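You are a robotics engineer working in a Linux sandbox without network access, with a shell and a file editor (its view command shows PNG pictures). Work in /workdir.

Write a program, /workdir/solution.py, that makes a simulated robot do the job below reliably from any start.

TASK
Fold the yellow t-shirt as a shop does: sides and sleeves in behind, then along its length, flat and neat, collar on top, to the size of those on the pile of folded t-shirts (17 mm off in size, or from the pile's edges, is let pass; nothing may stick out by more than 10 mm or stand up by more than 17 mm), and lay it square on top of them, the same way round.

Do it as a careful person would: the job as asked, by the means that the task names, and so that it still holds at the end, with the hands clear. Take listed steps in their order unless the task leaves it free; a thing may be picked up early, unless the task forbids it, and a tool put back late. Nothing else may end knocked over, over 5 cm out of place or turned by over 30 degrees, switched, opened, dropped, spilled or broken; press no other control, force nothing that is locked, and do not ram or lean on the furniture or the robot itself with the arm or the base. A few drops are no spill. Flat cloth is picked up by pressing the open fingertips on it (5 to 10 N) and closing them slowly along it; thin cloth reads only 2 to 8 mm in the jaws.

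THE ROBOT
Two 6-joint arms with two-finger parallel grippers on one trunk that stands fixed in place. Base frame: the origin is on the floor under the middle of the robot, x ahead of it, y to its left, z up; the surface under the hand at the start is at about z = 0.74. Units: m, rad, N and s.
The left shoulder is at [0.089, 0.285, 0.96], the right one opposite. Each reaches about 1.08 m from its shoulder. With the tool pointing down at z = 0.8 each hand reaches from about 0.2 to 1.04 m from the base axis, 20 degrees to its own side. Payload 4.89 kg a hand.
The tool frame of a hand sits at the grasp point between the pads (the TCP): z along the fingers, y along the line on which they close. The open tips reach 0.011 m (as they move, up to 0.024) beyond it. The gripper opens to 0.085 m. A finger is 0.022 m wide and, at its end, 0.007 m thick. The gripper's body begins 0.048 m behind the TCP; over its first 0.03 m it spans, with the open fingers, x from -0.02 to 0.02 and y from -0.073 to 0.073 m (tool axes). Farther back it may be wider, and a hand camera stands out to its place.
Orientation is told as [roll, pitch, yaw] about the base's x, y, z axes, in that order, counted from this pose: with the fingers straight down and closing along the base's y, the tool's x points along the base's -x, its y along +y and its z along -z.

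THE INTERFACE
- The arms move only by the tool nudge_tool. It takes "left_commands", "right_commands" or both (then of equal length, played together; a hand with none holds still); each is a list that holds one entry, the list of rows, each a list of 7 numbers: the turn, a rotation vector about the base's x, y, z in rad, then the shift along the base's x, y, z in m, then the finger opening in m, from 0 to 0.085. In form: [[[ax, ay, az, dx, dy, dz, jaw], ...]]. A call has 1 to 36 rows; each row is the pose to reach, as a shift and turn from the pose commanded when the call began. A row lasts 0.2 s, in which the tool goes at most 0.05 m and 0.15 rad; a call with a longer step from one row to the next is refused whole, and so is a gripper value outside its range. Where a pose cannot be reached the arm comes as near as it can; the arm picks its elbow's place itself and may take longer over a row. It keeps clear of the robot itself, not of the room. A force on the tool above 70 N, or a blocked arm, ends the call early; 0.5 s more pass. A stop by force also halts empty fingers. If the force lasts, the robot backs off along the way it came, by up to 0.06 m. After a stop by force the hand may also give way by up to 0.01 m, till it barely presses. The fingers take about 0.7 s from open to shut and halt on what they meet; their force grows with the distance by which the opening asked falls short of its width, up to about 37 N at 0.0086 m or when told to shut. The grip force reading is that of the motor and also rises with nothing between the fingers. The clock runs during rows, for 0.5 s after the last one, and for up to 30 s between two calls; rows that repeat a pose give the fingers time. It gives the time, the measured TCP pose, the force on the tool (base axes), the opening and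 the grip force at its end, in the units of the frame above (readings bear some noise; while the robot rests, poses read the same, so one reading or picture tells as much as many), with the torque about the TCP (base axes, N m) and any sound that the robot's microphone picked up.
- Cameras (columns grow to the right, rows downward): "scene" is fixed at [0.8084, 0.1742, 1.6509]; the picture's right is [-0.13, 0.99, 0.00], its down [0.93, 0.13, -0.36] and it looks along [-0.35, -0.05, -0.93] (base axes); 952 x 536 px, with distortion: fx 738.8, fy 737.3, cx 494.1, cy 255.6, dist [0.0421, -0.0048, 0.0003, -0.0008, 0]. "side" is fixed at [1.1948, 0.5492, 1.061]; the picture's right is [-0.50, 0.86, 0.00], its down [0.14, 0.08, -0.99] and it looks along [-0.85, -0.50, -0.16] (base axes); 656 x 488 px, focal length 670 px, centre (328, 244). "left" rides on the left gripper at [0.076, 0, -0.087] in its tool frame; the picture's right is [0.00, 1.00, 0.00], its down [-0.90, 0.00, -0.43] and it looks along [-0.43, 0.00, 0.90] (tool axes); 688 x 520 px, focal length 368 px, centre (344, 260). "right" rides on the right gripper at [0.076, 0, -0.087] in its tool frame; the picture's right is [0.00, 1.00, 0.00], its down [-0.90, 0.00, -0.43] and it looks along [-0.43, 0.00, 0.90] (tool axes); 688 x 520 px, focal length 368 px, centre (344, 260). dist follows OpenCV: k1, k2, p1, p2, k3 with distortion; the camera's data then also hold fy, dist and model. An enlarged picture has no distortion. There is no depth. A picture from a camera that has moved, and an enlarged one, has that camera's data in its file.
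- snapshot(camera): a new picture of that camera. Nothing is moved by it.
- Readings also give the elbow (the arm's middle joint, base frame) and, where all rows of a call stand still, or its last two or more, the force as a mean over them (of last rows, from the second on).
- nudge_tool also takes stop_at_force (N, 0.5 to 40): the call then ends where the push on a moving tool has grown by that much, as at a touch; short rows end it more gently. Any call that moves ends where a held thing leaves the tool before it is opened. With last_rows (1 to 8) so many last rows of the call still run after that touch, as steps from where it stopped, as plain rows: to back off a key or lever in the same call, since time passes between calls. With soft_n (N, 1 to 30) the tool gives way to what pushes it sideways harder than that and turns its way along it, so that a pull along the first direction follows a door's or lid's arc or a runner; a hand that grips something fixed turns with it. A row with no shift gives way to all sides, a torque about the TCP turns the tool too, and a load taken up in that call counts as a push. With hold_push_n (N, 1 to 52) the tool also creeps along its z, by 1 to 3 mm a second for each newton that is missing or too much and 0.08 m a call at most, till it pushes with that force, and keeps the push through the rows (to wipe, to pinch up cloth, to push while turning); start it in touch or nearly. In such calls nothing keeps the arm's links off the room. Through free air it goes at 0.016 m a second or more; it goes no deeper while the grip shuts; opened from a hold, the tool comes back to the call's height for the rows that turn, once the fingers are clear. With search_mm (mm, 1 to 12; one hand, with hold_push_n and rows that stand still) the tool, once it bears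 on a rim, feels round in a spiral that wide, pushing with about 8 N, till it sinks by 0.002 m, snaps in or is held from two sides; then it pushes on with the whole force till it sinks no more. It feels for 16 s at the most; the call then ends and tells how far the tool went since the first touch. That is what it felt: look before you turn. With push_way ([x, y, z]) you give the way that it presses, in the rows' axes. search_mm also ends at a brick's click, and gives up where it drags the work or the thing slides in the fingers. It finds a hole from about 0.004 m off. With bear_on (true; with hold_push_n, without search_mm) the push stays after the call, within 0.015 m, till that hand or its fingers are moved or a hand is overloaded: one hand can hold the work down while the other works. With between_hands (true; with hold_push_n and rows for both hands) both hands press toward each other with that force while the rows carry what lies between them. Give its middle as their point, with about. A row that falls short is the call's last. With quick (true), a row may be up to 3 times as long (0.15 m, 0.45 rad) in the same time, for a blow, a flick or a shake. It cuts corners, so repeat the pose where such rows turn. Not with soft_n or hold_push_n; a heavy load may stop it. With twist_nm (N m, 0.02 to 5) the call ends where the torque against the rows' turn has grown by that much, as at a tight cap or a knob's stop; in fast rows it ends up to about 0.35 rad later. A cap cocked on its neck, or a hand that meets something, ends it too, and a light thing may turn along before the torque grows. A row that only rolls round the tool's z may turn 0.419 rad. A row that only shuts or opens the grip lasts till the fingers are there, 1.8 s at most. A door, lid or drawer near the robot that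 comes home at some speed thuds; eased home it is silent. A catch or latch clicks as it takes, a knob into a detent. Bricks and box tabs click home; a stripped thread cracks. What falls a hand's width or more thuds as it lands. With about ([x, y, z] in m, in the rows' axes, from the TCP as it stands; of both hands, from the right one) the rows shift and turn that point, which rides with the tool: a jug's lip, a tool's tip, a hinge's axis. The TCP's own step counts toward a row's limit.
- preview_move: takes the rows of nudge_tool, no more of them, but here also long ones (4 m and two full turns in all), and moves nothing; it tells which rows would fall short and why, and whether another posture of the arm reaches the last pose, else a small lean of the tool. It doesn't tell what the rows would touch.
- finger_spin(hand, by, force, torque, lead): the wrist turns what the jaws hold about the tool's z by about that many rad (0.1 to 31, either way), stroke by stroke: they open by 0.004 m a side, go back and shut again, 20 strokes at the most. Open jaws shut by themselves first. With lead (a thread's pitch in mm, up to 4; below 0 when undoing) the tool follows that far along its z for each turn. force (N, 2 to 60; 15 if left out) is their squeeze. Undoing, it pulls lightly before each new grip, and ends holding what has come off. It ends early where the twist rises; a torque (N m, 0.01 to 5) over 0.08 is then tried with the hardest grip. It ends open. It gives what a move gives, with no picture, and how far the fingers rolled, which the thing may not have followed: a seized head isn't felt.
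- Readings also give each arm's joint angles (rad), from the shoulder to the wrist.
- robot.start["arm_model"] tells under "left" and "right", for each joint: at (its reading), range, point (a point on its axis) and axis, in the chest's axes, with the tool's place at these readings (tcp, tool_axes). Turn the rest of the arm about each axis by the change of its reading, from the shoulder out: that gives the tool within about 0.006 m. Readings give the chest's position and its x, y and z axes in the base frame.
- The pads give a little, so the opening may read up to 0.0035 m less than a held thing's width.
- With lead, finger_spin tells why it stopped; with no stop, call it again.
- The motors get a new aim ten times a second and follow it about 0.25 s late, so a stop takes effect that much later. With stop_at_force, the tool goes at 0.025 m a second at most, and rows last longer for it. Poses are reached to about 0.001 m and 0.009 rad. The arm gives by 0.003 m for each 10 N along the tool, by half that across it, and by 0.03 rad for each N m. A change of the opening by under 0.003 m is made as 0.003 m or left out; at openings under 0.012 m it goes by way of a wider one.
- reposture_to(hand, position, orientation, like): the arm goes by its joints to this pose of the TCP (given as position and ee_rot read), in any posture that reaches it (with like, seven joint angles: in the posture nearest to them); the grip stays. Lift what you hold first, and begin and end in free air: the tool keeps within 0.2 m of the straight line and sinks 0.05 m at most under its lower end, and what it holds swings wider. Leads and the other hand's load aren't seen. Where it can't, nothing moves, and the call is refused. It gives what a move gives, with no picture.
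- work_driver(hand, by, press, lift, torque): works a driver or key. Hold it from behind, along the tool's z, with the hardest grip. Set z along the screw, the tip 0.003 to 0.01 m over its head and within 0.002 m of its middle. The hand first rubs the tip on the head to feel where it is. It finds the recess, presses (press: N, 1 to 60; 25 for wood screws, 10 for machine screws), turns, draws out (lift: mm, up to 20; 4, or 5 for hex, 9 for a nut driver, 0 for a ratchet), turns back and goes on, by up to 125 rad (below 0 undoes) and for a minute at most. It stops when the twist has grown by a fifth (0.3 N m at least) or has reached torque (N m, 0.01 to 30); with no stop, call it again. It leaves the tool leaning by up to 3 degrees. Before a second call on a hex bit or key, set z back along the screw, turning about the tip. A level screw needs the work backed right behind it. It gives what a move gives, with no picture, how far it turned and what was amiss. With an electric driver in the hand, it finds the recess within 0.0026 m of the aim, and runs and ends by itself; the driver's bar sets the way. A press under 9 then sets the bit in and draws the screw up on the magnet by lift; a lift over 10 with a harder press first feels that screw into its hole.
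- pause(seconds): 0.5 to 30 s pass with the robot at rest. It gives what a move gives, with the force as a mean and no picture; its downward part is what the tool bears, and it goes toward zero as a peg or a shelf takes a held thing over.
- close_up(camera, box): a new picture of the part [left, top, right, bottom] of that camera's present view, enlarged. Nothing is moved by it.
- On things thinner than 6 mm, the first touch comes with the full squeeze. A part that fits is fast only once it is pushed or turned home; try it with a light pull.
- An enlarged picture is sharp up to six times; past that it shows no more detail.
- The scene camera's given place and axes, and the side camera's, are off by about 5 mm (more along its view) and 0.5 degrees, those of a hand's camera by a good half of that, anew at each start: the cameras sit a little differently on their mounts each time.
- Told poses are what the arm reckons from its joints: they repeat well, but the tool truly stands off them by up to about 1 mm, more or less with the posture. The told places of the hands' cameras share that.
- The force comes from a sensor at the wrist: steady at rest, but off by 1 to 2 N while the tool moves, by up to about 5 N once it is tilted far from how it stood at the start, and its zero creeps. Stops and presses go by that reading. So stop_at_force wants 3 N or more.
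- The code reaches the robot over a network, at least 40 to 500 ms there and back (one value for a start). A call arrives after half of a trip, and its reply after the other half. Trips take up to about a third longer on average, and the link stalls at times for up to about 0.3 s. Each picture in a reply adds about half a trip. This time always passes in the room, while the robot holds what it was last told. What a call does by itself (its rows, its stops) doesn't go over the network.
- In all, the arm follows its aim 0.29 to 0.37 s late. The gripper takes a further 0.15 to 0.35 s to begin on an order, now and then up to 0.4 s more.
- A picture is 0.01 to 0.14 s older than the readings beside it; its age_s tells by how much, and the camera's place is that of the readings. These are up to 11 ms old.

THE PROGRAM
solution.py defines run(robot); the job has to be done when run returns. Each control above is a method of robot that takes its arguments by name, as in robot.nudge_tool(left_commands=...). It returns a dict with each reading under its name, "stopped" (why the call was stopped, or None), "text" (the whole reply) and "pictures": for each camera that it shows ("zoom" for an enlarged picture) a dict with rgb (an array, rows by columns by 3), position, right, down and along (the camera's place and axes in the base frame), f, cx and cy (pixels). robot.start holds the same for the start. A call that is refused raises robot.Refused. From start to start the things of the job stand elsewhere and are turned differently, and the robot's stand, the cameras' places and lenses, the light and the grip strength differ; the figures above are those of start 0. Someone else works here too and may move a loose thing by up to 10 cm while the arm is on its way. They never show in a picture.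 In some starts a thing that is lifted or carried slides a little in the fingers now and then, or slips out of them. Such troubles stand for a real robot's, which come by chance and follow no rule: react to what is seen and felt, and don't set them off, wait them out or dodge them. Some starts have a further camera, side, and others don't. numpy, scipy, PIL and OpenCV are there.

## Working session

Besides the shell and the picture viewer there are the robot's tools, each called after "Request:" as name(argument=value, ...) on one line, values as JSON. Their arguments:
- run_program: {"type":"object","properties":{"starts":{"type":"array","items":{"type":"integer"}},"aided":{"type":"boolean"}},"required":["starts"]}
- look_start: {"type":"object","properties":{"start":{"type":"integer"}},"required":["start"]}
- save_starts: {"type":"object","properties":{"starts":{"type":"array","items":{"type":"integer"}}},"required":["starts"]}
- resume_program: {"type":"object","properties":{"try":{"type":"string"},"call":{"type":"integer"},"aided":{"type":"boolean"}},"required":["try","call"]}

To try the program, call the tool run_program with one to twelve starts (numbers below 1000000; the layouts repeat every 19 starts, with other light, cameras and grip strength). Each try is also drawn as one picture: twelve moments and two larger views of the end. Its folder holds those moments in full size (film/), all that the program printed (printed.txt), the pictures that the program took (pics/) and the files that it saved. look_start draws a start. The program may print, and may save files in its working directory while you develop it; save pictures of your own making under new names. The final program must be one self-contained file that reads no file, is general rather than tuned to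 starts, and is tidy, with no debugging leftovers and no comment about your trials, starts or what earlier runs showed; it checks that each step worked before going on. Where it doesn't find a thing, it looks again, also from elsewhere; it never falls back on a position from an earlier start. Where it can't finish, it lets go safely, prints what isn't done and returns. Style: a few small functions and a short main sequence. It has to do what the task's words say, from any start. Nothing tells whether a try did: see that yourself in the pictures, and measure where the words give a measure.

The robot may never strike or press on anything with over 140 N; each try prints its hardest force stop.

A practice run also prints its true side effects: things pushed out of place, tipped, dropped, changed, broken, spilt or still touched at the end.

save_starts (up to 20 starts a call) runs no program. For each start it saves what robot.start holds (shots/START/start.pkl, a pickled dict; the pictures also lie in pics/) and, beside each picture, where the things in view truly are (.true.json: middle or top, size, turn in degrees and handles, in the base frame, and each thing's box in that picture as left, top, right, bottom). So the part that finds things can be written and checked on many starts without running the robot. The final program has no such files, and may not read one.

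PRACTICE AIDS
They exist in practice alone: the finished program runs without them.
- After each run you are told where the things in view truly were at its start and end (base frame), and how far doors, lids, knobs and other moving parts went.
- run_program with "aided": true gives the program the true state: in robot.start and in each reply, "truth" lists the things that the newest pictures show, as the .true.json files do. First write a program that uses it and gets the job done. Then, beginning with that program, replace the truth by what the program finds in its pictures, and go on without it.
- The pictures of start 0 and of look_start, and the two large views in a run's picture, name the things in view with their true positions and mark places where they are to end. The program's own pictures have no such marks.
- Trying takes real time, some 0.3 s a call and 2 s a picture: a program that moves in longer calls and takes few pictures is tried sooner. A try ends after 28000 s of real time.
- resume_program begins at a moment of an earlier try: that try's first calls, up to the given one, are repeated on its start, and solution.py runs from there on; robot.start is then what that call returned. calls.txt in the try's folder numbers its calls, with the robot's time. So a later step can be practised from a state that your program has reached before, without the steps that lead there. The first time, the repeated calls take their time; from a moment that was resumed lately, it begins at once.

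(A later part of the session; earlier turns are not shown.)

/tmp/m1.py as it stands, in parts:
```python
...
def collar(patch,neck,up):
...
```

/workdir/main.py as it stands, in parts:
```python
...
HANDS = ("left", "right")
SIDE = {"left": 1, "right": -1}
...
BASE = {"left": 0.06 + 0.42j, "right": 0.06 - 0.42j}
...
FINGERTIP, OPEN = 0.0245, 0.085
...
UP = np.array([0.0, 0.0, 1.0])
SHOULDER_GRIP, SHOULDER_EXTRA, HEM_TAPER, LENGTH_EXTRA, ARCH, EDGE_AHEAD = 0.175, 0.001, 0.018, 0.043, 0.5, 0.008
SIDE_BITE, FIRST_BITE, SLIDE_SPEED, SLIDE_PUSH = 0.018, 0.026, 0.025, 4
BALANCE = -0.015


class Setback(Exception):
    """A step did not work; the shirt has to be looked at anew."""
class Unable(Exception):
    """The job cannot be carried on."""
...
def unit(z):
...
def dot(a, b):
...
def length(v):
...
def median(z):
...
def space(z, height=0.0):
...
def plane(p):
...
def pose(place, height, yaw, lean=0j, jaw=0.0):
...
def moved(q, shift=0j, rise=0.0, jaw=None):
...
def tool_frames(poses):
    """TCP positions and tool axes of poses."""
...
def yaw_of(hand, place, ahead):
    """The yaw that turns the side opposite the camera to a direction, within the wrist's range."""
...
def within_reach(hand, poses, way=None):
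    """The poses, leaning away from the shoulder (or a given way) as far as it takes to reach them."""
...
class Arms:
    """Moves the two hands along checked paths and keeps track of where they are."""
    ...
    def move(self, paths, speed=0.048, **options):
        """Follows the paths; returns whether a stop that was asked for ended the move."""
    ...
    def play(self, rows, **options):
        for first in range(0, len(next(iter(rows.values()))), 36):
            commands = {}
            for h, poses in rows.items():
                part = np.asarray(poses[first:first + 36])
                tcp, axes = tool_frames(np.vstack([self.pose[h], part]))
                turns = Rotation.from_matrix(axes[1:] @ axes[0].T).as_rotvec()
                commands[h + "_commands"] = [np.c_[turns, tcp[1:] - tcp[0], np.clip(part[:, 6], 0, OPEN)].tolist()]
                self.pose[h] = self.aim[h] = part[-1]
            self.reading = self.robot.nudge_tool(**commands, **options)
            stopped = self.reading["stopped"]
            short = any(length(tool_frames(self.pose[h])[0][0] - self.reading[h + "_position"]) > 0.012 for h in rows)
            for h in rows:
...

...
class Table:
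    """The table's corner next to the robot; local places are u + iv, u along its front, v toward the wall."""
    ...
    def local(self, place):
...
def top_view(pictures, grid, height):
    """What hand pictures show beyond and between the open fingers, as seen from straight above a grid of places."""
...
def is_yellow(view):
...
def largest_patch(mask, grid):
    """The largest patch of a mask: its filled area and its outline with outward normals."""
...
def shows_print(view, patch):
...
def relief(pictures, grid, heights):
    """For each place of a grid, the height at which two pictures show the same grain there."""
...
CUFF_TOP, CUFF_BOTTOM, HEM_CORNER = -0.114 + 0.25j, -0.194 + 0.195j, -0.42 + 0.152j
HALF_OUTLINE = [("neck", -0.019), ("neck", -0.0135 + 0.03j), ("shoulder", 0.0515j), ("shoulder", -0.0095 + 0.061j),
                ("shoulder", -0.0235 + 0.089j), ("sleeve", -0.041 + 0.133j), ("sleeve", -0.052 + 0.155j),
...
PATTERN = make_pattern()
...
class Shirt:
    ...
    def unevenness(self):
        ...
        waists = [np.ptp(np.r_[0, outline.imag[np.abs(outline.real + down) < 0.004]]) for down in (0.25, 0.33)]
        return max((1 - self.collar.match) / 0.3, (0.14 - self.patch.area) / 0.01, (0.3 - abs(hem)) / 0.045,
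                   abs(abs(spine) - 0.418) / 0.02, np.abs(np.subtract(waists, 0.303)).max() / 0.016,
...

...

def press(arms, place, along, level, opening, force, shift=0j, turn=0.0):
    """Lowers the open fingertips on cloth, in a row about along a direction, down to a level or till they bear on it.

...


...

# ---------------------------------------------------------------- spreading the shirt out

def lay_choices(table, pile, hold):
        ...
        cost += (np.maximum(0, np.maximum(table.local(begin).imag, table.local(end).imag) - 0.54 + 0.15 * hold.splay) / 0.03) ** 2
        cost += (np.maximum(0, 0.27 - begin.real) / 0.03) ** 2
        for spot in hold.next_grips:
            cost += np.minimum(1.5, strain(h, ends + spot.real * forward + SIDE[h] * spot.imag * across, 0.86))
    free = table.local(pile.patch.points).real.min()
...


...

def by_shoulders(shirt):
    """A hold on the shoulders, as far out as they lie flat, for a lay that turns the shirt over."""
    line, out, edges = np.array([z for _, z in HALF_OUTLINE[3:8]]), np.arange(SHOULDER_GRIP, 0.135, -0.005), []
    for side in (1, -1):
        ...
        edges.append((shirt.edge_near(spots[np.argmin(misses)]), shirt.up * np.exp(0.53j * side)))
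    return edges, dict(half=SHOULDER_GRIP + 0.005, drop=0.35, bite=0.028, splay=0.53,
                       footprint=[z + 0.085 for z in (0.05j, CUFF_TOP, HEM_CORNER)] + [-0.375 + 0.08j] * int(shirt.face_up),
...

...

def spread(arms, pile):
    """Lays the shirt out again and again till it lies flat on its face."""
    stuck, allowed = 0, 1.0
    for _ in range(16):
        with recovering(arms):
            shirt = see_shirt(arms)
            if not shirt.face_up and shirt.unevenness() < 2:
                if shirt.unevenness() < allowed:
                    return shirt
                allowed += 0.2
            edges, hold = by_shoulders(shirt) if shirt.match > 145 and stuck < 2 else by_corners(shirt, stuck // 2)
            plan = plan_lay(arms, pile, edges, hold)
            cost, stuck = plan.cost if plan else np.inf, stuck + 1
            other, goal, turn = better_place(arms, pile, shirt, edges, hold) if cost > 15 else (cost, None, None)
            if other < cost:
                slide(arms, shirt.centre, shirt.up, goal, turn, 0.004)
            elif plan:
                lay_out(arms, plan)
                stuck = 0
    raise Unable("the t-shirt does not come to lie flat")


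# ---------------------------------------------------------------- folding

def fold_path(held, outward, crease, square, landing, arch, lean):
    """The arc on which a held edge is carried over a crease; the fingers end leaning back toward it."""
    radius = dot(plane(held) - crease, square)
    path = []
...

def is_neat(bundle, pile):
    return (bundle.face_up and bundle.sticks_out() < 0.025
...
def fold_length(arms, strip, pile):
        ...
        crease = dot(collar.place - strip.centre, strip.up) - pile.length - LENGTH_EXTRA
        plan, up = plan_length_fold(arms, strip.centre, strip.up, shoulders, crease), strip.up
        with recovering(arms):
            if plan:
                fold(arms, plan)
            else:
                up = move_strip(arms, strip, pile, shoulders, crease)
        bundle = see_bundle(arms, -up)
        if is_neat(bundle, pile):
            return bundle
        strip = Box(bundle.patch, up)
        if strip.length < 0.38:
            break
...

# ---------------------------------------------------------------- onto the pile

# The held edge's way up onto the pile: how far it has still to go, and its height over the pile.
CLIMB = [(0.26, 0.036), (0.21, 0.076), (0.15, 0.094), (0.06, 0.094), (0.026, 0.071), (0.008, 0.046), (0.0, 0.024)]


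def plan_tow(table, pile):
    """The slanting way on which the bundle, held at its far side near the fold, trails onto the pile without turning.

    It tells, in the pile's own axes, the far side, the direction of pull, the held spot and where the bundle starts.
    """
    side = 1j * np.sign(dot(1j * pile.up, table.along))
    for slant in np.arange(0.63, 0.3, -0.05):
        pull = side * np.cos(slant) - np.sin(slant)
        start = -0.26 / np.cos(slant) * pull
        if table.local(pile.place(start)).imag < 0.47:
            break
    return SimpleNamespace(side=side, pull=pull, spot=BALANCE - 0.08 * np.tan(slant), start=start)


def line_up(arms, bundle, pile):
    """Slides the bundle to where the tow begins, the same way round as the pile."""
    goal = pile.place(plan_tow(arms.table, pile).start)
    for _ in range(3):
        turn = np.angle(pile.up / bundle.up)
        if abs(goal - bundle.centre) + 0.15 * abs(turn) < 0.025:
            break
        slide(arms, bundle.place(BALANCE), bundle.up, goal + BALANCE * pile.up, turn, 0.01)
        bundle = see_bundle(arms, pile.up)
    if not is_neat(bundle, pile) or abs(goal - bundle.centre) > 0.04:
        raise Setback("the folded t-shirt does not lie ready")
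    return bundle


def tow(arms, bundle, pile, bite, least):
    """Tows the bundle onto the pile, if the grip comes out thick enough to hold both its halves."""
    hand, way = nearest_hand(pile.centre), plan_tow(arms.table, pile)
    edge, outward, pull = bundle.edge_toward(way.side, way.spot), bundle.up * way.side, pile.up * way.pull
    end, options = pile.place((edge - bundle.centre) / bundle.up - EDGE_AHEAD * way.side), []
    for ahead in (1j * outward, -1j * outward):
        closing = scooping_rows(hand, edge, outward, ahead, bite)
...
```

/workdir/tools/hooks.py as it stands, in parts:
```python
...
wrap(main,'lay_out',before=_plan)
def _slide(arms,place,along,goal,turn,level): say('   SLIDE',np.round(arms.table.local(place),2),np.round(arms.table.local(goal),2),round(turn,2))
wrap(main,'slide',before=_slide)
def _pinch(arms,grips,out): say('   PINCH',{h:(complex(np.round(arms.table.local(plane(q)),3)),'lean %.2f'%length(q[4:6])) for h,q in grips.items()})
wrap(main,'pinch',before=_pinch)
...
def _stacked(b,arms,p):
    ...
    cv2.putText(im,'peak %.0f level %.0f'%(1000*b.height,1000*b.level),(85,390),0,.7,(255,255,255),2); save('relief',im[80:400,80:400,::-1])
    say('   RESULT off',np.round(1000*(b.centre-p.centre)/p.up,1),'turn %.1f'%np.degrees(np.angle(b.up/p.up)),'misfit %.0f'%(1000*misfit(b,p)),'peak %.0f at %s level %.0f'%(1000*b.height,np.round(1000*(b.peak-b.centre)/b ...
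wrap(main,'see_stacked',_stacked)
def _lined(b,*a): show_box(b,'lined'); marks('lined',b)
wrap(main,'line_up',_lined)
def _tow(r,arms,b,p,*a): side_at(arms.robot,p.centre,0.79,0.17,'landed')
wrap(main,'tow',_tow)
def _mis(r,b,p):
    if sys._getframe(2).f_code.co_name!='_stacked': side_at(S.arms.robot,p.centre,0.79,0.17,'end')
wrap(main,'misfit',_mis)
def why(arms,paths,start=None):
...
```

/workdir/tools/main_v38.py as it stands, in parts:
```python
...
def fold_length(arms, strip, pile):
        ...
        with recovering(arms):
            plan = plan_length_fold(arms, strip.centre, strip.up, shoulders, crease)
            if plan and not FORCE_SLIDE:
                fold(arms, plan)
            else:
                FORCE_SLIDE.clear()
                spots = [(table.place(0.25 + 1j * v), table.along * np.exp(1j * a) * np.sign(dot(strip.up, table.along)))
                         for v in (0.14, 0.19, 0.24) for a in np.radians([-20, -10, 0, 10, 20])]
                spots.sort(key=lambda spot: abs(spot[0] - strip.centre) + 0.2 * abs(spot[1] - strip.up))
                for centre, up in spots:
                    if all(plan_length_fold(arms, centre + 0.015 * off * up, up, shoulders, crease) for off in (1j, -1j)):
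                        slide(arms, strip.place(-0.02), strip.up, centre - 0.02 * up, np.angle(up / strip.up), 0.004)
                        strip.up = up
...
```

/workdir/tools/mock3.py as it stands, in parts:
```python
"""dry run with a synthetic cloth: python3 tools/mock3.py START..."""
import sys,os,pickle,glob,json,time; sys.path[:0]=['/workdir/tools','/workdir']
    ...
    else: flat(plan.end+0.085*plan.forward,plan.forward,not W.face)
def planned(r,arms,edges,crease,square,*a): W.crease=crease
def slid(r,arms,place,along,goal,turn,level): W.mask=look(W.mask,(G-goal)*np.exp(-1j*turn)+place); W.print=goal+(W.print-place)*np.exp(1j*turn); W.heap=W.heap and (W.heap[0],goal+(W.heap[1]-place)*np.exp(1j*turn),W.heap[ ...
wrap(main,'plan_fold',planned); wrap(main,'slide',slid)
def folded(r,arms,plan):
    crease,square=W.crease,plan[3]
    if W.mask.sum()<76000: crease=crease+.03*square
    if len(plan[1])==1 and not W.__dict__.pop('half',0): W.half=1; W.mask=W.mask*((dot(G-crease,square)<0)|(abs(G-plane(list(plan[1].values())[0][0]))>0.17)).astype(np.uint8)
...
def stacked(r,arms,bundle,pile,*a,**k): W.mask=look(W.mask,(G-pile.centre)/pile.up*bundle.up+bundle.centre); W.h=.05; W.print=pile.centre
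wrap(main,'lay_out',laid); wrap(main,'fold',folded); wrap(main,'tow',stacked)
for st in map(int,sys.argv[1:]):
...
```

View /workdir/viz/a.jpg

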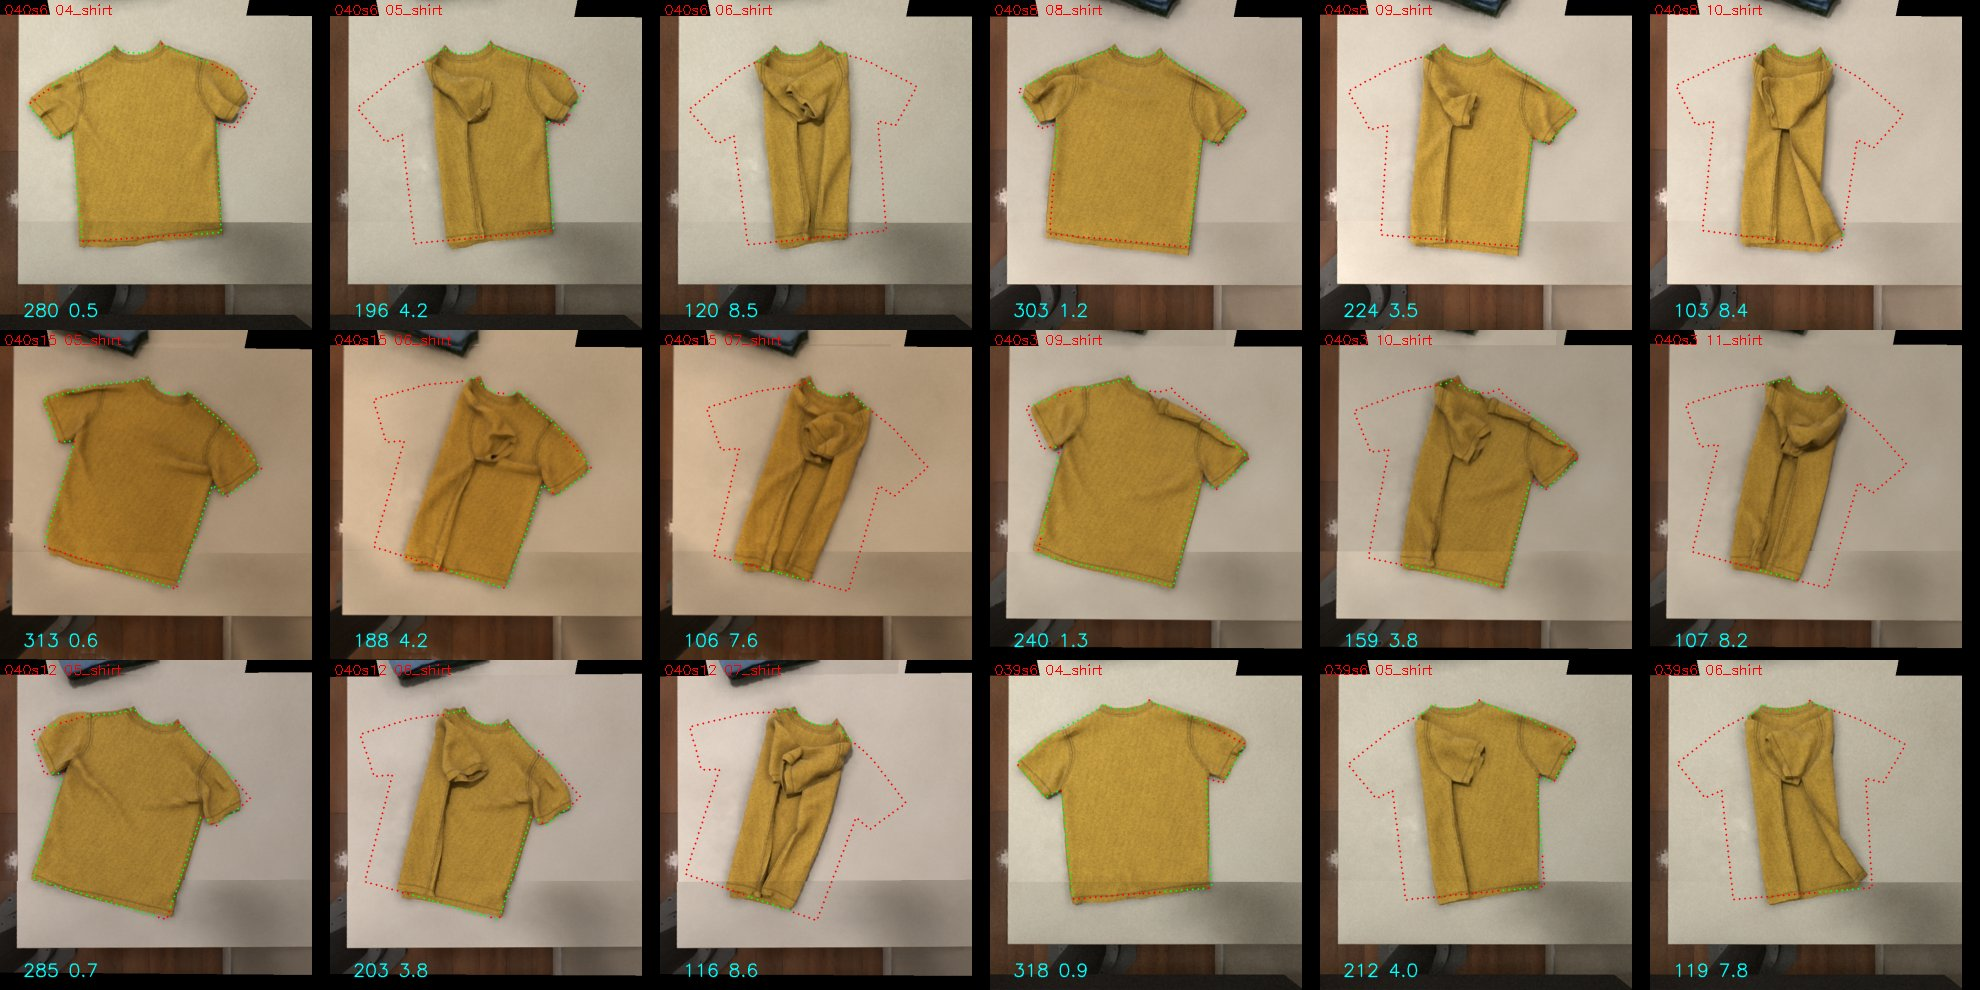

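```bash
cd /workdir; cp main.py tools/main_v40.py; python3 - <<'E'
import re
s=open('main.py').read()
def rep(a,b,n=1):
    global s
    assert s.count(a)==n,(s.count(a),a)
    s=s.replace(a,b)
def between(a,b,new):
    global s
    i=s.index(a); j=s.index(b,i); s=s[:i]+new+s[j:]

rep('''SHOULDER_GRIP, SHOULDER_EXTRA, HEM_TAPER, LENGTH_EXTRA, ARCH, EDGE_AHEAD = 0.175, 0.001, 0.018, 0.043, 0.5, 0.008
SIDE_BITE, FIRST_BITE, SLIDE_SPEED, SLIDE_PUSH = 0.018, 0.026, 0.025, 4
BALANCE = -0.015
''','''SHOULDER_EXTRA, HEM_TAPER, LENGTH_EXTRA, ARCH, EDGE_AHEAD = 0.001, 0.018, 0.024, 0.5, 0.008
SIDE_BITE, FIRST_BITE = 0.018, 0.026
''')
rep('''            commands = {}
            for h, poses in rows.items():
                part = np.asarray(poses[first:first + 36])
                tcp, axes = tool_frames(np.vstack([self.pose[h], part]))
                turns = Rotation.from_matrix(axes[1:] @ axes[0].T).as_rotvec()
                commands[h + "_commands"] = [np.c_[turns, tcp[1:] - tcp[0], np.clip(part[:, 6], 0, OPEN)].tolist()]
                self.pose[h] = self.aim[h] = part[-1]
            self.reading = self.robot.nudge_tool(**commands, **options)
            stopped = self.reading["stopped"]
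''','''            commands, ends = {}, {}
            for h, poses in rows.items():
                part = np.asarray(poses[first:first + 36])
                tcp, axes = tool_frames(np.vstack([self.pose[h], part]))
                turns = Rotation.from_matrix(axes[1:] @ axes[0].T).as_rotvec()
                commands[h + "_commands"] = [np.c_[turns, tcp[1:] - tcp[0], np.clip(part[:, 6], 0, OPEN)].tolist()]
                ends[h] = part[-1]
            try:
                self.reading = self.robot.nudge_tool(**commands, **options)
            except self.robot.Refused as refusal:
                raise Setback(f"a move was refused: {refusal}") from refusal
            self.pose.update(ends)
            self.aim.update(ends)
            stopped = self.reading["stopped"]
''')
rep("max((1 - self.collar.match) / 0.3,","max((1 - self.collar.match) / 0.55,")

between('def press(arms','# ---------------------------------------------------------------- spreading','''def plan_press(arms, way, along, level, opening=0.08, turn=0.0):
    """The easiest path, if any, for open fingertips in a row about along a direction to follow a way; they turn on its first leg."""
    stations = [(way[0] + t * (way[1] - way[0]), t * turn) for t in np.linspace(0, 1, 3 + int(abs(turn) / 0.3))]
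    stations += [(place, turn) for place in way[2:]]
    options = []
    for hand, twist in product(HANDS, np.arange(8) * np.pi / 4):
        path = [resting(hand, place, 1j * along * np.exp(1j * (twist + angle)), level, opening) for place, angle in stations]
        if np.abs(np.diff(np.array(path)[:, 3])).max() < 1:
            options.append((abs(np.sin(twist)) + 3 * length(np.array(path)[:, 4:6]).max(), {hand: path}))
    return easiest(arms, options)


def press(arms, plan, force):
    """Lowers the fingertips to the start of their path, or till they bear on something; gives the hand and the rest of the path."""
    if not plan:
        raise Setback("a spot to press on is out of reach")
    (hand, path), = plan[1].items()
    travel(arms, {hand: moved(path[0], rise=0.06)}, path[0][2] + 0.06)
    arms.move({hand: [moved(path[0], rise=0.025), path[0]]}, [0.02, 0.005], stop_at_force=force)
    return hand, [moved(q, rise=arms.aim[hand][2] - path[0][2]) for q in path[1:]]


def pat(arms, place, along, level):
    """Presses cloth flat with the open fingertips."""
    hand, _ = press(arms, plan_press(arms, [place, place], along, level, 0.05), 5)
    arms.move({hand: [moved(arms.aim[hand], rise=0.07)]}, 0.02)


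def slide(arms, way, along, level, turn=0.0, force=4):
    """Slides something flat under the open fingertips along a way and turns it."""
    hand, path = press(arms, plan_press(arms, way, along, level - 0.004, turn=turn), 3)
    pushing = dict(hold_push_n=force, push_way=[0, 0, -1])
    if force > 5:
        arms.play({hand: [arms.aim[hand]] * 6}, **pushing)
        path = [moved(q, rise=arms.aim[hand][2] - path[0][2]) for q in path]
    arms.move({hand: path}, 0.025, **pushing)
    arms.move({hand: [moved(arms.aim[hand], rise=0.08)]}, 0.02)


''')
rep('''        cost += (np.maximum(0, 0.27 - begin.real) / 0.03) ** 2
''','''        cost += (np.maximum(0, 0.27 - begin.real) / 0.03) ** 2
        cost += LEAN_COST * hold.splay * (np.maximum(0, np.abs(end + 0.14 * forward - BASE[h]) - 0.88) / 0.05) ** 2
''')
rep("SIDE_BITE, FIRST_BITE = 0.018, 0.026\n","SIDE_BITE, FIRST_BITE, LEAN_COST = 0.018, 0.026, 2.0\n")
rep('''def by_shoulders(shirt):
    """A hold on the shoulders, as far out as they lie flat, for a lay that turns the shirt over."""
    line, out, edges = np.array([z for _, z in HALF_OUTLINE[3:8]]), np.arange(SHOULDER_GRIP, 0.135, -0.005), []''','''def by_shoulders(shirt, half):
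    """A hold on the shoulders, as far out as they lie flat, for a lay that turns the shirt over."""
    line, out, edges = np.array([z for _, z in HALF_OUTLINE[3:8]]), np.arange(half, 0.135, -0.005), []''')
rep("dict(half=SHOULDER_GRIP + 0.005,","dict(half=half + 0.005,")
between('def spread(arms','# ---------------------------------------------------------------- folding','''def spread(arms, pile):
    """Lays the shirt out again and again till it lies flat on its face."""
    stuck = misses = 0
    for _ in range(16):
        with recovering(arms):
            shirt = see_shirt(arms)
            if not shirt.face_up and shirt.unevenness() < 2.5:
                if shirt.unevenness() < 1 + 0.15 * misses:
                    return shirt
                misses += 1
            if shirt.match > 145 and stuck < 2:
                edges, hold = by_shoulders(shirt, (0.175, 0.16, 0.19)[misses % 3])
            else:
                edges, hold = by_corners(shirt, stuck // 2)
            plan = plan_lay(arms, pile, edges, hold)
            cost, stuck = plan.cost if plan else np.inf, stuck + 1
            movable = cost > 15 and shirt.patch.area < 0.08 or not plan and stuck > 3
            other, goal, turn = better_place(arms, pile, shirt, edges, hold) if movable else (cost, None, None)
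            if other < cost:
                slide(arms, [shirt.centre, goal], shirt.up, 0.004, turn)
            elif plan:
                lay_out(arms, plan)
                stuck = 0
    raise Unable("the t-shirt does not come to lie flat")


''')
between('def fold_path(','def is_neat(','''def across_crease(place, crease, square):
    """Where a place lands when it is folded over a crease that runs square to a direction."""
    return place - 2 * dot(place - crease, square) * square


def fold_path(held, edge, outward, goal, landing, arch, lean):
    """The arc on which a held edge is turned over onto its goal; the fingers end leaning back toward the crease."""
    square = unit(edge - goal)
    radius = dot(plane(held) - (edge + goal) / 2, square)
    path = []
    for t in np.linspace(0, 1, 9)[1:]:
        step = moved(held, -radius * (1 - np.cos(np.pi * t)) * square, arch * radius * np.sin(np.pi * t) + landing * t ** 0.5, 0.0)
        turn = 2 * t * np.angle(square / outward)
        step[3] += turn
        step[4:6] += space(lean * t * outward * np.exp(1j * turn))[:2]
        path.append(step)
    return path


def plan_fold(arms, edges, landing, arch, bite):
    """The easiest way, if any, to fold one or two edges (place, outward normal, goal) over."""
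    def ways(hand, edge, outward, goal, inward):
        return [(3 * tilt ** 2 + 4 * (0.65 - lean), [q] + fold_path(closing_rows(q, outward)[-1], edge, outward, goal, landing, arch, lean))
                for tilt in (0, 0.25, 0.45, 0.65) for q in edge_grips(hand, edge, outward, bite, tilt * inward) for lean in (0.65, 0.3, 0.0, -0.3)]

    options = []
    for hands in permutations(HANDS, len(edges)):
        held = dict(zip(hands, edges))
        across = unit(held["left"][0] - held["right"][0]) if len(edges) == 2 else None
        for way in product(*(ways(h, *held[h], -SIDE[h] * across if across else unit(BASE[h] - held[h][0])) for h in hands)):
            costs, paths = zip(*way)
            options.append((sum(costs) + (np.angle((across or 1j) / 1j) / 1.3) ** 4, dict(zip(hands, paths)), held))
    return easiest(arms, options)


def fold(arms, plan):
    if not plan:
        raise Setback("a fold is out of reach")
    _, paths, held = plan
    pinch(arms, {h: path[0] for h, path in paths.items()}, {h: closing_rows(path[0], held[h][1]) for h, path in paths.items()})
    arms.move({h: path[1:] for h, path in paths.items()}, speed=0.04)
    let_go(arms, {h: -0.035 * unit(edge - goal) ** 2 / outward for h, (edge, outward, goal) in held.items()})


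def loose_edges(shirt, side, crease, square, corner):
    """The cuff and the hem's corner of one side, as far as they still lie beyond the crease, with where they belong."""
    def edge_at(place):
        k = np.abs(shirt.points - place).argmin()
        facing = shirt.normals[np.arange(k - 12, k + 13) % len(shirt.points)].mean()
        return shirt.points[k], square * np.exp(1j * np.clip(np.angle(facing / square), -0.7, 0.7))

    beyond, down = dot(shirt.points - crease, square), dot(shirt.neck - shirt.points, shirt.up)
    edges = []
    if beyond[down < 0.25].max() > 0.06:
        cuff, outward = edge_at(shirt.place(0.45 * CUFF_TOP + 0.55 * CUFF_BOTTOM, side))
        edges.append((cuff, outward, across_crease(cuff, crease, square)))
    tip = np.where(down > 0.33, beyond + 0.3 * down, -1).argmax()
    if beyond[tip] > 0.018:
        edges.append((*edge_at(shirt.points[tip] + 0.02 * shirt.up), across_crease(corner + 0.02 * shirt.up, crease, square)))
    return edges


def fold_sides(arms, shirt, pile):
    """Folds both sides with their sleeves onto the back, to the pile's width; gives the strip that is left."""
    hem = sum(shirt.hem_corners.values()) / 2
    for side in (1, -1):
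        corner = shirt.hem_corners[side]
        for _ in range(4):
            up = unit(shirt.collar.place - hem)
            crease = shirt.collar.place + up * (-0.026 + 1j * side * (pile.width / 2 + SHOULDER_EXTRA))
            square = 1j * side * unit(crease - hem - 1j * side * up * (pile.width / 2 - HEM_TAPER))
            edges = loose_edges(shirt, side, crease + 0.004 * square, square, corner)
            if not edges:
                break
            with recovering(arms):
                plans = (plan_fold(arms, some, 0.016, 0.8, SIDE_BITE) for some in (edges, edges[:1]))
                fold(arms, next(filter(None, plans), None))
            shirt = see_shirt(arms, shirt)
            if shirt.met[PATTERN.part == "neck"].mean() < 0.3:
                raise Setback("the t-shirt has shifted")
    strip = Box(shirt.patch, unit(shirt.collar.place - hem))
    if abs(strip.width - pile.width) > 0.025 or strip.sticks_out() > 0.03:
        raise Setback("the sides do not lie folded in")
    return strip


def plan_length_fold(arms, centre, up, shoulders, crease):
    """A two-handed fold of a strip that lies, or were to lie, at a centre and with its collar a given way."""
    edges = [(centre + up * z, up, centre + up * across_crease(z, crease, 1)) for z in shoulders]
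    landing = arms.table.local(np.array([goal for _, _, goal in edges]))
    return plan_fold(arms, edges, 0.025, ARCH, 0.036) if min(landing.real.min(), landing.imag.min()) > -0.04 else None


def move_strip(arms, strip, pile, shoulders, crease):
    """Slides the strip to the nearest place where both hands can fold it."""
    table, up, spots = arms.table, strip.up, []
    for centre in table.place(np.add.outer(np.arange(0.18, 0.42, 0.015), 1j * np.arange(0.1, 0.4, 0.015))).ravel():
        outline = centre + up * strip.outline[::20]
        if min(table.local(outline).real.min(), table.local(outline).imag.min(), pile.patch.tree.query(space(outline))[0].min() - 0.045) > -0.02:
            reach = sum(strain(h, centre + up * np.array([0.2, -0.25]), 0.85).max() for h in HANDS)
            spots.append((abs(centre - strip.centre) + 0.1 * reach, centre))
    for _, centre in sorted(spots, key=lambda spot: spot[0]):
        if all(plan_length_fold(arms, centre + 0.008 * off * up, up * np.exp(0.04 * off), shoulders, crease) for off in (0, 1j, -1j)):
            return slide(arms, [strip.centre, centre], up, 0.004)
    raise Setback("there is no place where both hands reach the t-shirt")


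''')
rep('''        plan, up = plan_length_fold(arms, strip.centre, strip.up, shoulders, crease), strip.up
        with recovering(arms):
            if plan:
                fold(arms, plan)
            else:
                up = move_strip(arms, strip, pile, shoulders, crease)
        bundle = see_bundle(arms, -up)
        if is_neat(bundle, pile):
            return bundle
        strip = Box(bundle.patch, up)
''','''        plan = plan_length_fold(arms, strip.centre, strip.up, shoulders, crease)
        if plan:
            with recovering(arms):
                fold(arms, plan)
        else:
            move_strip(arms, strip, pile, shoulders, crease)
        bundle = see_bundle(arms, -strip.up)
        if is_neat(bundle, pile):
            return bundle
        strip = Box(bundle.patch, strip.up)
''')
i=s.index('# ---------------------------------------------------------------- onto the pile')
s=s[:i]+'''# ---------------------------------------------------------------- onto the pile

# The held fold's way up onto the pile: the part of the way that is still to go, and its height over the pile.
CLIMB = [(0.78, 0.046), (0.65, 0.076), (0.45, 0.094), (0.2, 0.094), (0.085, 0.071), (0.026, 0.046), (0.0, 0.024)]
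BALANCE = -0.015


def far_side(table, pile):
    return 1j * pile.up * np.sign(dot(1j * pile.up, table.along))


def plan_tow(arms, edge, outward, end, pull, height):
    """The easiest way, if any, to take the bundle by its fold and to tow that to an end on top of the pile."""
    options = []
    for hand, ahead in product(HANDS, (1j * outward, -1j * outward)):
        closing = scooping_rows(hand, edge, outward, ahead, 0.022)
        yaw, run_up = closing[0][3] + np.angle(pull / outward), dot(end - edge, pull)
        climb = [pose(end - part * run_up * pull, height + above, yaw, -(0.1 + 0.3 * part) * pull) for part, above in CLIMB]
        path = closing + [moved(closing[-1], 0.02 * outward, 0.015)] + climb
        awry = max(length(within_reach(hand, path) - path).max(), abs(dot(plane(closing[0][4:6]), ahead)))
        if awry < 0.3:
            options.append((5 * awry, {hand: path}, len(closing)))
    return easiest(arms, options)


def towing_place(arms, pile):
    """The place nearest to the pile's own where a hand can tow the bundle onto it, and how far behind it the bundle starts."""
    table, up, choices = arms.table, pile.up, []
    for distance, slant, run_up in product(np.arange(0, 0.4, 0.04), np.linspace(-0.35, 0.35, 5), (0.31, 0.29, 0.27)):
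        depot = pile.centre - distance * far_side(table, pile) * np.exp(1j * slant)
        start = depot + run_up * up
        reach = min(strain(h, start, 0.85) for h in HANDS)
        if table.local(start).imag < 0.565 and (distance == 0 or table.local(depot).imag > 0.12) and reach < 1.5:
            choices.append((0.3 * (distance > 0) + distance + 0.1 * abs(slant) - 3 * run_up + 0.1 * reach, depot, run_up))
    for _, depot, run_up in sorted(choices, key=lambda choice: choice[0]):
        start, fold_end = depot + run_up * up, -pile.length / 2 * up
        if plan_tow(arms, start + fold_end + 0.015 * up, -up, depot + fold_end, -up, pile.height) and plan_press(arms, [start, start], up, 0.01):
            return depot, run_up
    raise Unable("the pile is out of reach")


def line_up(arms, bundle, pile, goal):
    """Slides the bundle round the pile to a goal, and turns it the same way round as the pile."""
    for _ in range(3):
        turn, off = np.angle(pile.up / bundle.up), (goal - bundle.centre) / pile.up
        if abs(off) + 0.1 * abs(turn) < 0.025:
            break
        way = [bundle.place(BALANCE), goal + BALANCE * pile.up]
        if abs(off) > 0.1 and np.abs(np.linspace(bundle.centre, goal) - pile.centre).min() < 0.32:
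            side = far_side(arms.table, pile)
            way.insert(1, way[1] - np.clip(dot(way[1] - way[0], side), 0, 0.27) * side)
        slide(arms, way, bundle.up, 0.01, turn)
        bundle = see_bundle(arms, pile.up)
    if not is_neat(bundle, pile) or abs(goal - bundle.centre) > 0.04:
        raise Setback("the folded t-shirt does not lie ready")
    return bundle


def draw_pile(arms, pile, depot):
    """Draws the pile nearer, pressing on it so firmly that its shirts keep together."""
    for _ in range(3):
        if abs(pile.centre - depot) < 0.03:
            break
        near = -0.02 * far_side(arms.table, pile)
        slide(arms, [pile.centre + near, depot + near], pile.up, pile.height + 0.002, force=16)
        pile = see_pile(arms)
    return pile


def push_pile(arms, pile, home):
    """Pushes the pile back to its place, with the fingertips against the side of its lowest shirt."""
    options = []
    for hand, lean in product(HANDS, (0.6, 0.8)):
        path = []
        for box, short in ((pile, 0.045), (pile, 0.007), (home, 0.007), (home, 0.04)):
            side = far_side(arms.table, box)
            place = box.centre - (box.width / 2 + short) * side
            path.append(pose(place, 0.002 + 0.011 * np.sin(lean) - fingertip_shortfall(OPEN) * np.cos(lean), yaw_of(hand, place, -side), lean * side, OPEN))
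        options.append((lean + 20 * length(within_reach(hand, path) - path).max(), {hand: path}))
    plan = easiest(arms, options)
    if not plan:
        raise Unable("the pile cannot be pushed back")
    (hand, path), = plan[1].items()
    travel(arms, {hand: moved(path[0], rise=0.11)})
    arms.move({hand: path + [moved(path[-1], rise=0.11)]}, [0.03, 0.012, 0.02, 0.02, 0.04])


def tow(arms, bundle, pile):
    """Tows the bundle by its fold onto the pile that lies ahead of it."""
    edge = bundle.edge_toward(-1)
    end = pile.place(EDGE_AHEAD - bundle.length / 2)
    plan = plan_tow(arms, edge, -bundle.up, end, -pile.up, pile.height)
    if not plan:
        raise Setback("the pile is out of reach from where the t-shirt lies")
    ((hand, path),), shut = plan[1].items(), plan[2]
    pinch(arms, {hand: path[0]}, {hand: path[1:shut]})
    arms.move({hand: path[shut:]}, 0.045)
    let_go(arms, {hand: -0.02 * pile.up})


def see_stacked(arms, pile):
    """The box round the bundle on the pile, with its highest spot and that spot's height over the pile and over the rest."""
    pictures = [look_down_on(arms, pile.centre, aside) for aside in (-0.05, 0.05)]
    grid = pile.place(np.add.outer(np.arange(0.24, -0.24, -0.001), 1j * np.arange(0.24, -0.24, -0.001)))
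    view = top_view(pictures, grid, pile.height + 0.022)
    patch = largest_patch(is_yellow(view), grid)
    if not patch or patch.area < 0.02:
        raise Setback("the t-shirt is not on the pile")
    bundle = Box(patch, pile.up)
    inner = cv2.erode(patch.filled.astype(np.uint8), np.ones((15, 15))) > 0
    heights = relief(pictures, grid, pile.height + np.arange(0.0, 0.07, 0.0015))[inner] - pile.height
    bundle.peak, bundle.height, bundle.level = grid[inner][heights.argmax()], heights.max(), np.median(heights)
    bundle.face_up = shows_print(view, patch)
    return bundle


def misfit(bundle, pile):
    """How far the bundle's corners are from the pile's, along or across it."""
    corners = np.array([1 + 1j, 1 - 1j, -1 + 1j, -1 - 1j]) / 2
    off = np.subtract(*(box.place(corners.real * box.length + 1j * corners.imag * box.width) for box in (bundle, pile))) / pile.up
    return max(np.abs(off.real).max(), np.abs(off.imag).max())


def settle(arms, pile):
    """Pats the bundle on the pile flat and nudges it square; gives it as it then lies."""
    pat(arms, pile.place(0.02 - pile.length / 2), 1j * pile.up, pile.height + 0.006)
    for _ in range(PATS):
        bundle = see_stacked(arms, pile)
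        off, turn = pile.centre - bundle.centre, np.angle(pile.up / bundle.up)
        if misfit(bundle, pile) > 0.012 and abs(off) + 0.1 * abs(turn) > 0.008:
            place = bundle.place(BALANCE)
            slide(arms, [place, place + off + 0.005 * unit(off)], bundle.up, pile.height + 0.012, 1.4 * turn)
        elif bundle.height - bundle.level > 0.011 or bundle.height > 0.04:
            spot = (bundle.peak - bundle.centre) / bundle.up
            pat(arms, bundle.place(complex(np.clip(spot.real, -0.09, 0.075), np.clip(spot.imag, -0.07, 0.07))), pile.up, pile.height + 0.006)
        else:
            return bundle
    return see_stacked(arms, pile)


def stack(arms, bundle):
    """Lays the bundle square on the pile, which is drawn nearer for that if need be, and then pushed back."""
    home = see_pile(arms)
    depot, run_up = towing_place(arms, home)
    bundle = line_up(arms, bundle, home, depot + run_up * home.up)
    pile = draw_pile(arms, home, depot)
    with recovering(arms):
        tow(arms, line_up(arms, bundle, pile, pile.place(run_up)), pile)
        settle(arms, pile)
    if abs(pile.centre - home.centre) > 0.02:
        push_pile(arms, pile, home)
        see_stacked(arms, home)


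PATS, ROUNDS = 3, 1


def run(robot):
    arms = Arms(robot, Table([robot.start["pictures"][camera] for camera in ("scene", *HANDS)]))
    try:
        for _ in range(ROUNDS):
            with recovering(arms):
                pile = see_pile(arms)
                shirt = spread(arms, pile)
                strip = fold_sides(arms, shirt, pile)
                stack(arms, fold_length(arms, strip, pile))
                break
    except Unable as reason:
        print("Not done:", reason)
    with recovering(arms):
        travel(arms, {})
'''
open('main.py','w').write(s)

h=open('tools/hooks.py').read()
h=h.replace("""def _slide(arms,place,along,goal,turn,level): say('   SLIDE',np.round(arms.table.local(place),2),np.round(arms.table.local(goal),2),round(turn,2))""","""def _slide(arms,way,along,level,turn=0.,force=4): say('   SLIDE',np.round(arms.table.local(np.array(way)),2),round(turn,2),force)""")
h=h.replace("""def _mis(r,b,p):
    if sys._getframe(2).f_code.co_name!='_stacked': side_at(S.arms.robot,p.centre,0.79,0.17,'end')
wrap(main,'misfit',_mis)""","""def piles(name): say('   PILES',name,[(n.split()[1],t.get('centre'),t.get('yaw')) for n,t in S.truth.items() if 'folded' in n])
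wrap(main,'settle',lambda r,arms,p:(side_at(arms.robot,p.centre,0.79,0.17,'end'),piles('settled')))
wrap(main,'see_pile',lambda *a:piles('seen'))
wrap(main,'towing_place',lambda r,arms,p:say('   DEPOT',np.round(arms.table.local(r[0]),3),r[1]))""")
h=h.replace("'peak %.0f at %s level %.0f'%(1000*b.height,np.round(1000*(b.peak-b.centre)/b.up),1000*b.level)); marks('onpile',b)","'peak %.0f at %s level %.0f'%(1000*b.height,np.round(1000*(b.peak-b.centre)/b.up),1000*b.level)); marks('onpile',b); piles('stacked')")
h=h.replace("def _lined(b,*a): show_box(b,'lined'); marks('lined',b)","def _lined(b,*a):\n    if not hasattr(b,'shown'): b.shown=1; show_box(b,'lined'); marks('lined',b)")
h=h.replace("def _pinch(arms,grips,out):","def _pinch(arms,grips,out):")
open('tools/hooks.py','w').write(h)

m=open('tools/mock3.py').read()
m=m.replace("""def planned(r,arms,edges,crease,square,*a): W.crease=crease
def slid(r,arms,place,along,goal,turn,level): W.mask""","""def planned(r,*a): pass
def slid(r,arms,way,along,level,turn=0.,force=4):
    place,goal=way[0],way[-1]
    if force>5: W.pile=look(W.pile,G-goal+place); W.pc+=goal-place; return
    W.mask""")
m=m.replace("    crease,square=W.crease,plan[3]\n","    e=list(plan[2].values())[0]; crease,square=(e[0]+e[2])/2,unit(e[0]-e[2])\n")
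m=m.replace("wrap(main,'lay_out',laid);","def pushed(r,arms,pile,home): d=home.centre-pile.centre; W.pile=look(W.pile,G-d); W.mask=look(W.mask,G-d); W.pc+=d; W.print+=d\nwrap(main,'push_pile',pushed); wrap(main,'lay_out',laid);")
m=m.replace('grep -v "^begin\\|WHY"','grep -v "^begin\\|WHY\\|PILES\\|MARKS\\|NO OPTION"')
open('tools/mock3.py','w').write(m)
E
cat > solution.py <<'E'
import sys; sys.path.insert(0,'/workdir/tools')
from hooks import *
def run(robot): main.run(Logged(robot))
E
cat tools/mock2.py | head -40; (python3 tools/mock3.py 2 > /tmp/m2.txt 2>&1 &  python3 tools/mock3.py 8 > /tmp/m8.txt 2>&1; wait); cut -c1-150 /tmp/m2.txt /tmp/m8.txt
```

```text
import sys,os,pickle,glob,json; sys.path[:0]=['/workdir/tools','/workdir']
import numpy as np, geo
from base import ik,Rot,R0,norm,HANDS
class Mock:
    class Refused(Exception): pass
    def __init__(s,i,pics):
        s.start=pickle.load(open(f'/workdir/shots/{i%19}/start.pkl','rb')); s.st=dict(s.start); s.pics=pics; s.k=0
        s.start['truth']=[t for f in glob.glob(f'/workdir/shots/{i%19}/pics/*.true.json') for t in json.load(open(f))['things']]
        s.p={h:np.array(s.start[h+'_position']) for h in HANDS}; s.R={h:R0 for h in HANDS}; s.st['stopped']=None
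    def nudge_tool(s,**kw):
        for h in HANDS:
            if h+'_commands' not in kw: continue
            rows=np.array(kw[h+'_commands'][0]); n=len(rows); assert 0<n<=36
            P=s.p[h]+rows[:,3:6]; R=Rot.from_rotvec(rows[:,:3]).as_matrix()@s.R[h]
            dp=norm(np.diff(np.vstack([s.p[h],P]),axis=0)); RR=np.concatenate([s.R[h][None],R])
            dr=Rot.from_matrix(RR[1:]@RR[:-1].transpose(0,2,1)).magnitude(); q=3 if kw.get('quick') else 1
            assert dp.max()<=0.05*q and dr.max()<=0.15*q,(dp.max(),dr.max())
            k=ik(h,P,R)
            if k['D'].max()>0.812 or abs(k['q6']).max()>3.0: print('   REACH',h,k['D'].max(),abs(k['q6']).max())
            s.p[h],s.R[h]=P[-1],R[-1]
            s.st[h+'_position']=P[-1].round(4).tolist(); s.st[h+'_ee_rot']=Rot.from_matrix(R[-1]@R0.T).as_euler('xyz').tolist(); s.st[h+'_gripper_width']=max(rows[-1,6],0.0065)
        s.st['clock']=round(s.st['clock']+0.2*n+0.7,1)
        return dict(s.st)
    def snapshot(s,camera):
        p=geo.loadpic(s.pics[s.k%len(s.pics)]); s.k+=1
        return dict(s.st,pictures={camera:p})
    def close_up(s,camera,box): return dict(s.st,pictures={'zoom':{'rgb':np.zeros((9,9,3),np.uint8)}})
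    def pause(s,seconds): return dict(s.st)
if __name__=='__main__':
    st=int(sys.argv[1]); d=f'/tmp/runs/999_start{st}'; os.makedirs(d,exist_ok=True)
    pics=[os.path.abspath(f) for a in sys.argv[2:] for f in sorted(glob.glob('/workdir/runs/'+a)) if '/000_' not in f]
    os.chdir(d); open('log.txt','w')
    import solution
    m=Mock(st,pics); solution.run(m); print('clock',m.st['clock']); os.system(r'grep -v "^\[" log.txt | grep -v "   K " | grep -v "^right_\|^left_\|^chest\|^clock" | cut -c1-600')
===== 2 clock 240.1 cpu 23
  1    PILE (0.835+0.323j) local (0.637+0.156j) yaw -119.4 size 0.217 0.176 h 0.034
  2    SHIRT area 0.035 up False score 98 uneven 18.94 collar 0.53 at (0.4+0.2j) dir 75
  1    PLAN cost 0.07 end (0.4+0.29j) forward 20 grips {'left': ((0.444+0.109j), [0.21, -0.0, -0.05]), 'right': ((0.297+0.283j), [-0.19, -0.01, 0.05])
  1    PINCH {'left': ((0.444+0.109j), 'lean 0.05'), 'right': ((0.297+0.283j), 'lean 0.05')}
  1    SHIRT area 0.111 up True score 330 uneven 7.52 collar 0.96 at (0.29+0.25j) dir 163
  1    PLAN cost 4.79 end (0.4+0.31j) forward 25 grips {'left': ((0.151+0.135j), [-1.01, 0.04, 0.03]), 'right': ((0.251+0.461j), [0.05, -0.0, 0.05])}
  1    PINCH {'left': ((0.151+0.135j), 'lean 0.05'), 'right': ((0.251+0.461j), 'lean 0.05')}
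  1    SHIRT area 0.140 up False score 405 uneven 0.66 collar 1.00 at (0.29+0.26j) dir 25
  1    PINCH {'left': ((0.428+0.083j), 'lean 0.05'), 'right': ((0.179+0.044j), 'lean 0.05')}
  1    SHIRT area 0.104 up False score 272 uneven 4.35 collar 0.89 at (0.27+0.3j) dir 25
  1    PINCH {'right': ((0.245+0.477j), 'lean 0.24'), 'left': ((0.054+0.313j), 'lean 0.25')}
  1    SHIRT area 0.069 up False score 137 uneven 9.14 collar 0.93 at (0.29+0.26j) dir 25
  1    BOX strip 0.419 x 0.167 extent [-0.21  -0.093  0.093] top 0.813 local (0.286+0.257j)
  1    PINCH {'left': ((0.482+0.27j), 'lean 0.25'), 'right': ((0.423+0.398j), 'lean 0.27')}
  1    BOX bundle 0.203 x 0.171 extent [-0.102 -0.09   0.09 ] top 0.813 local (0.191+0.213j)
  1    PILE (0.835+0.323j) local (0.637+0.156j) yaw -119.4 size 0.217 0.176 h 0.034
  1    DEPOT (0.477+0.144j) 0.31
  1    SLIDE [0.2 +0.22j 0.3 +0.5j  0.56+0.43j] 2.28 4
  1    BOX lined 0.203 x 0.170 extent [-0.102 -0.089  0.089] top 0.813 local (0.557+0.435j)
  1    SLIDE [0.62+0.16j 0.46+0.15j] 0.0 16
  1    PILE (0.713+0.219j) local (0.477+0.143j) yaw -119.5 size 0.218 0.177 h 0.032
  1    PINCH {'left': ((0.528+0.344j), 'lean 0.20')}
  1    BOX onpile 0.209 x 0.175 extent [-0.106 -0.092  0.092] top 0.813 local (0.481+0.151j)
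  1    RESULT off (8.5+1.5j) turn -0.3 misfit 14 peak 69 at (81-33j) level 26
  1    SLIDE [0.48+0.14j 0.47+0.12j] 0.01 4
  1    BOX onpile 0.209 x 0.176 extent [-0.105 -0.091  0.093] top 0.813 local (0.475+0.138j)
  1    RESULT off (-5.5-0.8j) turn 0.1 misfit 10 peak 69 at (95+55j) level 26
  1    BOX onpile 0.209 x 0.176 extent [-0.105 -0.091  0.093] top 0.813 local (0.475+0.138j)
  1    RESULT off (-5.5-0.8j) turn 0.1 misfit 10 peak 69 at (95+55j) level 26
  1    BOX onpile 0.209 x 0.176 extent [-0.105 -0.091  0.093] top 0.813 local (0.475+0.138j)
  1    RESULT off (-5.5-0.8j) turn 0.1 misfit 10 peak 69 at (95+55j) level 26
  1    BOX onpile 0.208 x 0.175 extent [-0.105 -0.091  0.092] top 0.813 local (0.634+0.15j)
  1    RESULT off (-6.3-1.1j) turn 0.3 misfit 11 peak 69 at (69+47j) level 28
===== 8 clock 234.8 cpu 22
  1    PILE (0.98-0.524j) local (0.694+0.274j) yaw 166.8 size 0.221 0.181 h 0.034
  1    SHIRT area 0.035 up False score 98 uneven 18.94 collar 0.53 at (0.37+0.26j) dir 44
  1    SHIRT area 0.035 up False score 98 uneven 18.94 collar 0.55 at (0.37+0.26j) dir 45
  1    PLAN cost 2.89 end (0.44+0.25j) forward 0 grips {'left': ((0.351+0.158j), [-3.52, 0.46, -0.24]), 'right': ((0.326+0.384j), [-0.33, 0.0, 0.05])}
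  1    PINCH {'left': ((0.351+0.158j), 'lean 0.52'), 'right': ((0.326+0.384j), 'lean 0.05')}
  1    SHIRT area 0.112 up True score 332 uneven 7.04 collar 1.00 at (0.33+0.25j) dir 143
  1    PLAN cost 23.69 end (0.44+0.21j) forward -5 grips {'left': ((0.152+0.19j), [-1.45, 0.06, -0.11]), 'right': ((0.359+0.461j), [-0.39, 0.02, 0.05]
  1    PINCH {'left': ((0.152+0.19j), 'lean 0.13'), 'right': ((0.359+0.461j), 'lean 0.05')}
  1    SHIRT area 0.140 up False score 408 uneven 0.66 collar 0.96 at (0.32+0.22j) dir -5
  1    PINCH {'right': ((0.351+0j), 'lean 0.05')}
  1    SHIRT area 0.115 up False score 301 uneven 3.82 collar 0.96 at (0.31+0.25j) dir -5
  1    PINCH {'right': ((0.115+0.09j), 'lean 0.05')}
  1    SHIRT area 0.106 up False score 271 uneven 4.12 collar 0.92 at (0.32+0.27j) dir -5
  1    PINCH {'right': ((0.388+0.432j), 'lean 0.05')}
  1    SHIRT area 0.080 up False score 169 uneven 8.31 collar 0.92 at (0.3+0.24j) dir -5
  1    PINCH {'right': ((0.141+0.385j), 'lean 0.05')}
  1    SHIRT area 0.070 up False score 138 uneven 8.72 collar 0.89 at (0.32+0.22j) dir -5
  1    BOX strip 0.419 x 0.171 extent [-0.211 -0.093  0.093] top 0.813 local (0.315+0.221j)
  1    SLIDE [0.31+0.22j 0.24+0.1j ] 0.0 4
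  1    PINCH {'left': ((0.406+0.019j), 'lean 0.45'), 'right': ((0.419+0.159j), 'lean 0.05')}
  1    BOX bundle 0.216 x 0.173 extent [-0.109 -0.09   0.09 ] top 0.813 local (0.114+0.111j)
  1    PILE (0.98-0.524j) local (0.694+0.274j) yaw 166.8 size 0.222 0.182 h 0.032
  1    DEPOT (0.694+0.274j) 0.29
  1    SLIDE [0.13+0.11j 0.37+0.48j 0.63+0.54j] 1.25 4
  1    BOX lined 0.216 x 0.173 extent [-0.109 -0.091  0.09 ] top 0.813 local (0.622+0.553j)
  1    PINCH {'right': ((0.649+0.454j), 'lean 0.20')}
  1    BOX onpile 0.223 x 0.177 extent [-0.112 -0.093  0.092] top 0.813 local (0.699+0.278j)
  1    RESULT off (2.4+4.8j) turn 0.1 misfit 8 peak 69 at (79-38j) level 30
  1    BOX onpile 0.223 x 0.177 extent [-0.112 -0.093  0.092] top 0.813 local (0.699+0.278j)
  1    RESULT off (2.4+4.8j) turn 0.1 misfit 8 peak 69 at (79-38j) level 30
  1    BOX onpile 0.223 x 0.177 extent [-0.112 -0.093  0.092] top 0.813 local (0.699+0.278j)
  1    RESULT off (2.4+4.8j) turn 0.1 misfit 8 peak 69 at (79-38j) level 30
  1    BOX onpile 0.223 x 0.177 extent [-0.112 -0.093  0.092] top 0.813 local (0.699+0.278j)
  1    RESULT off (2.4+4.8j) turn 0.1 misfit 8 peak 69 at (79-38j) level 30
```

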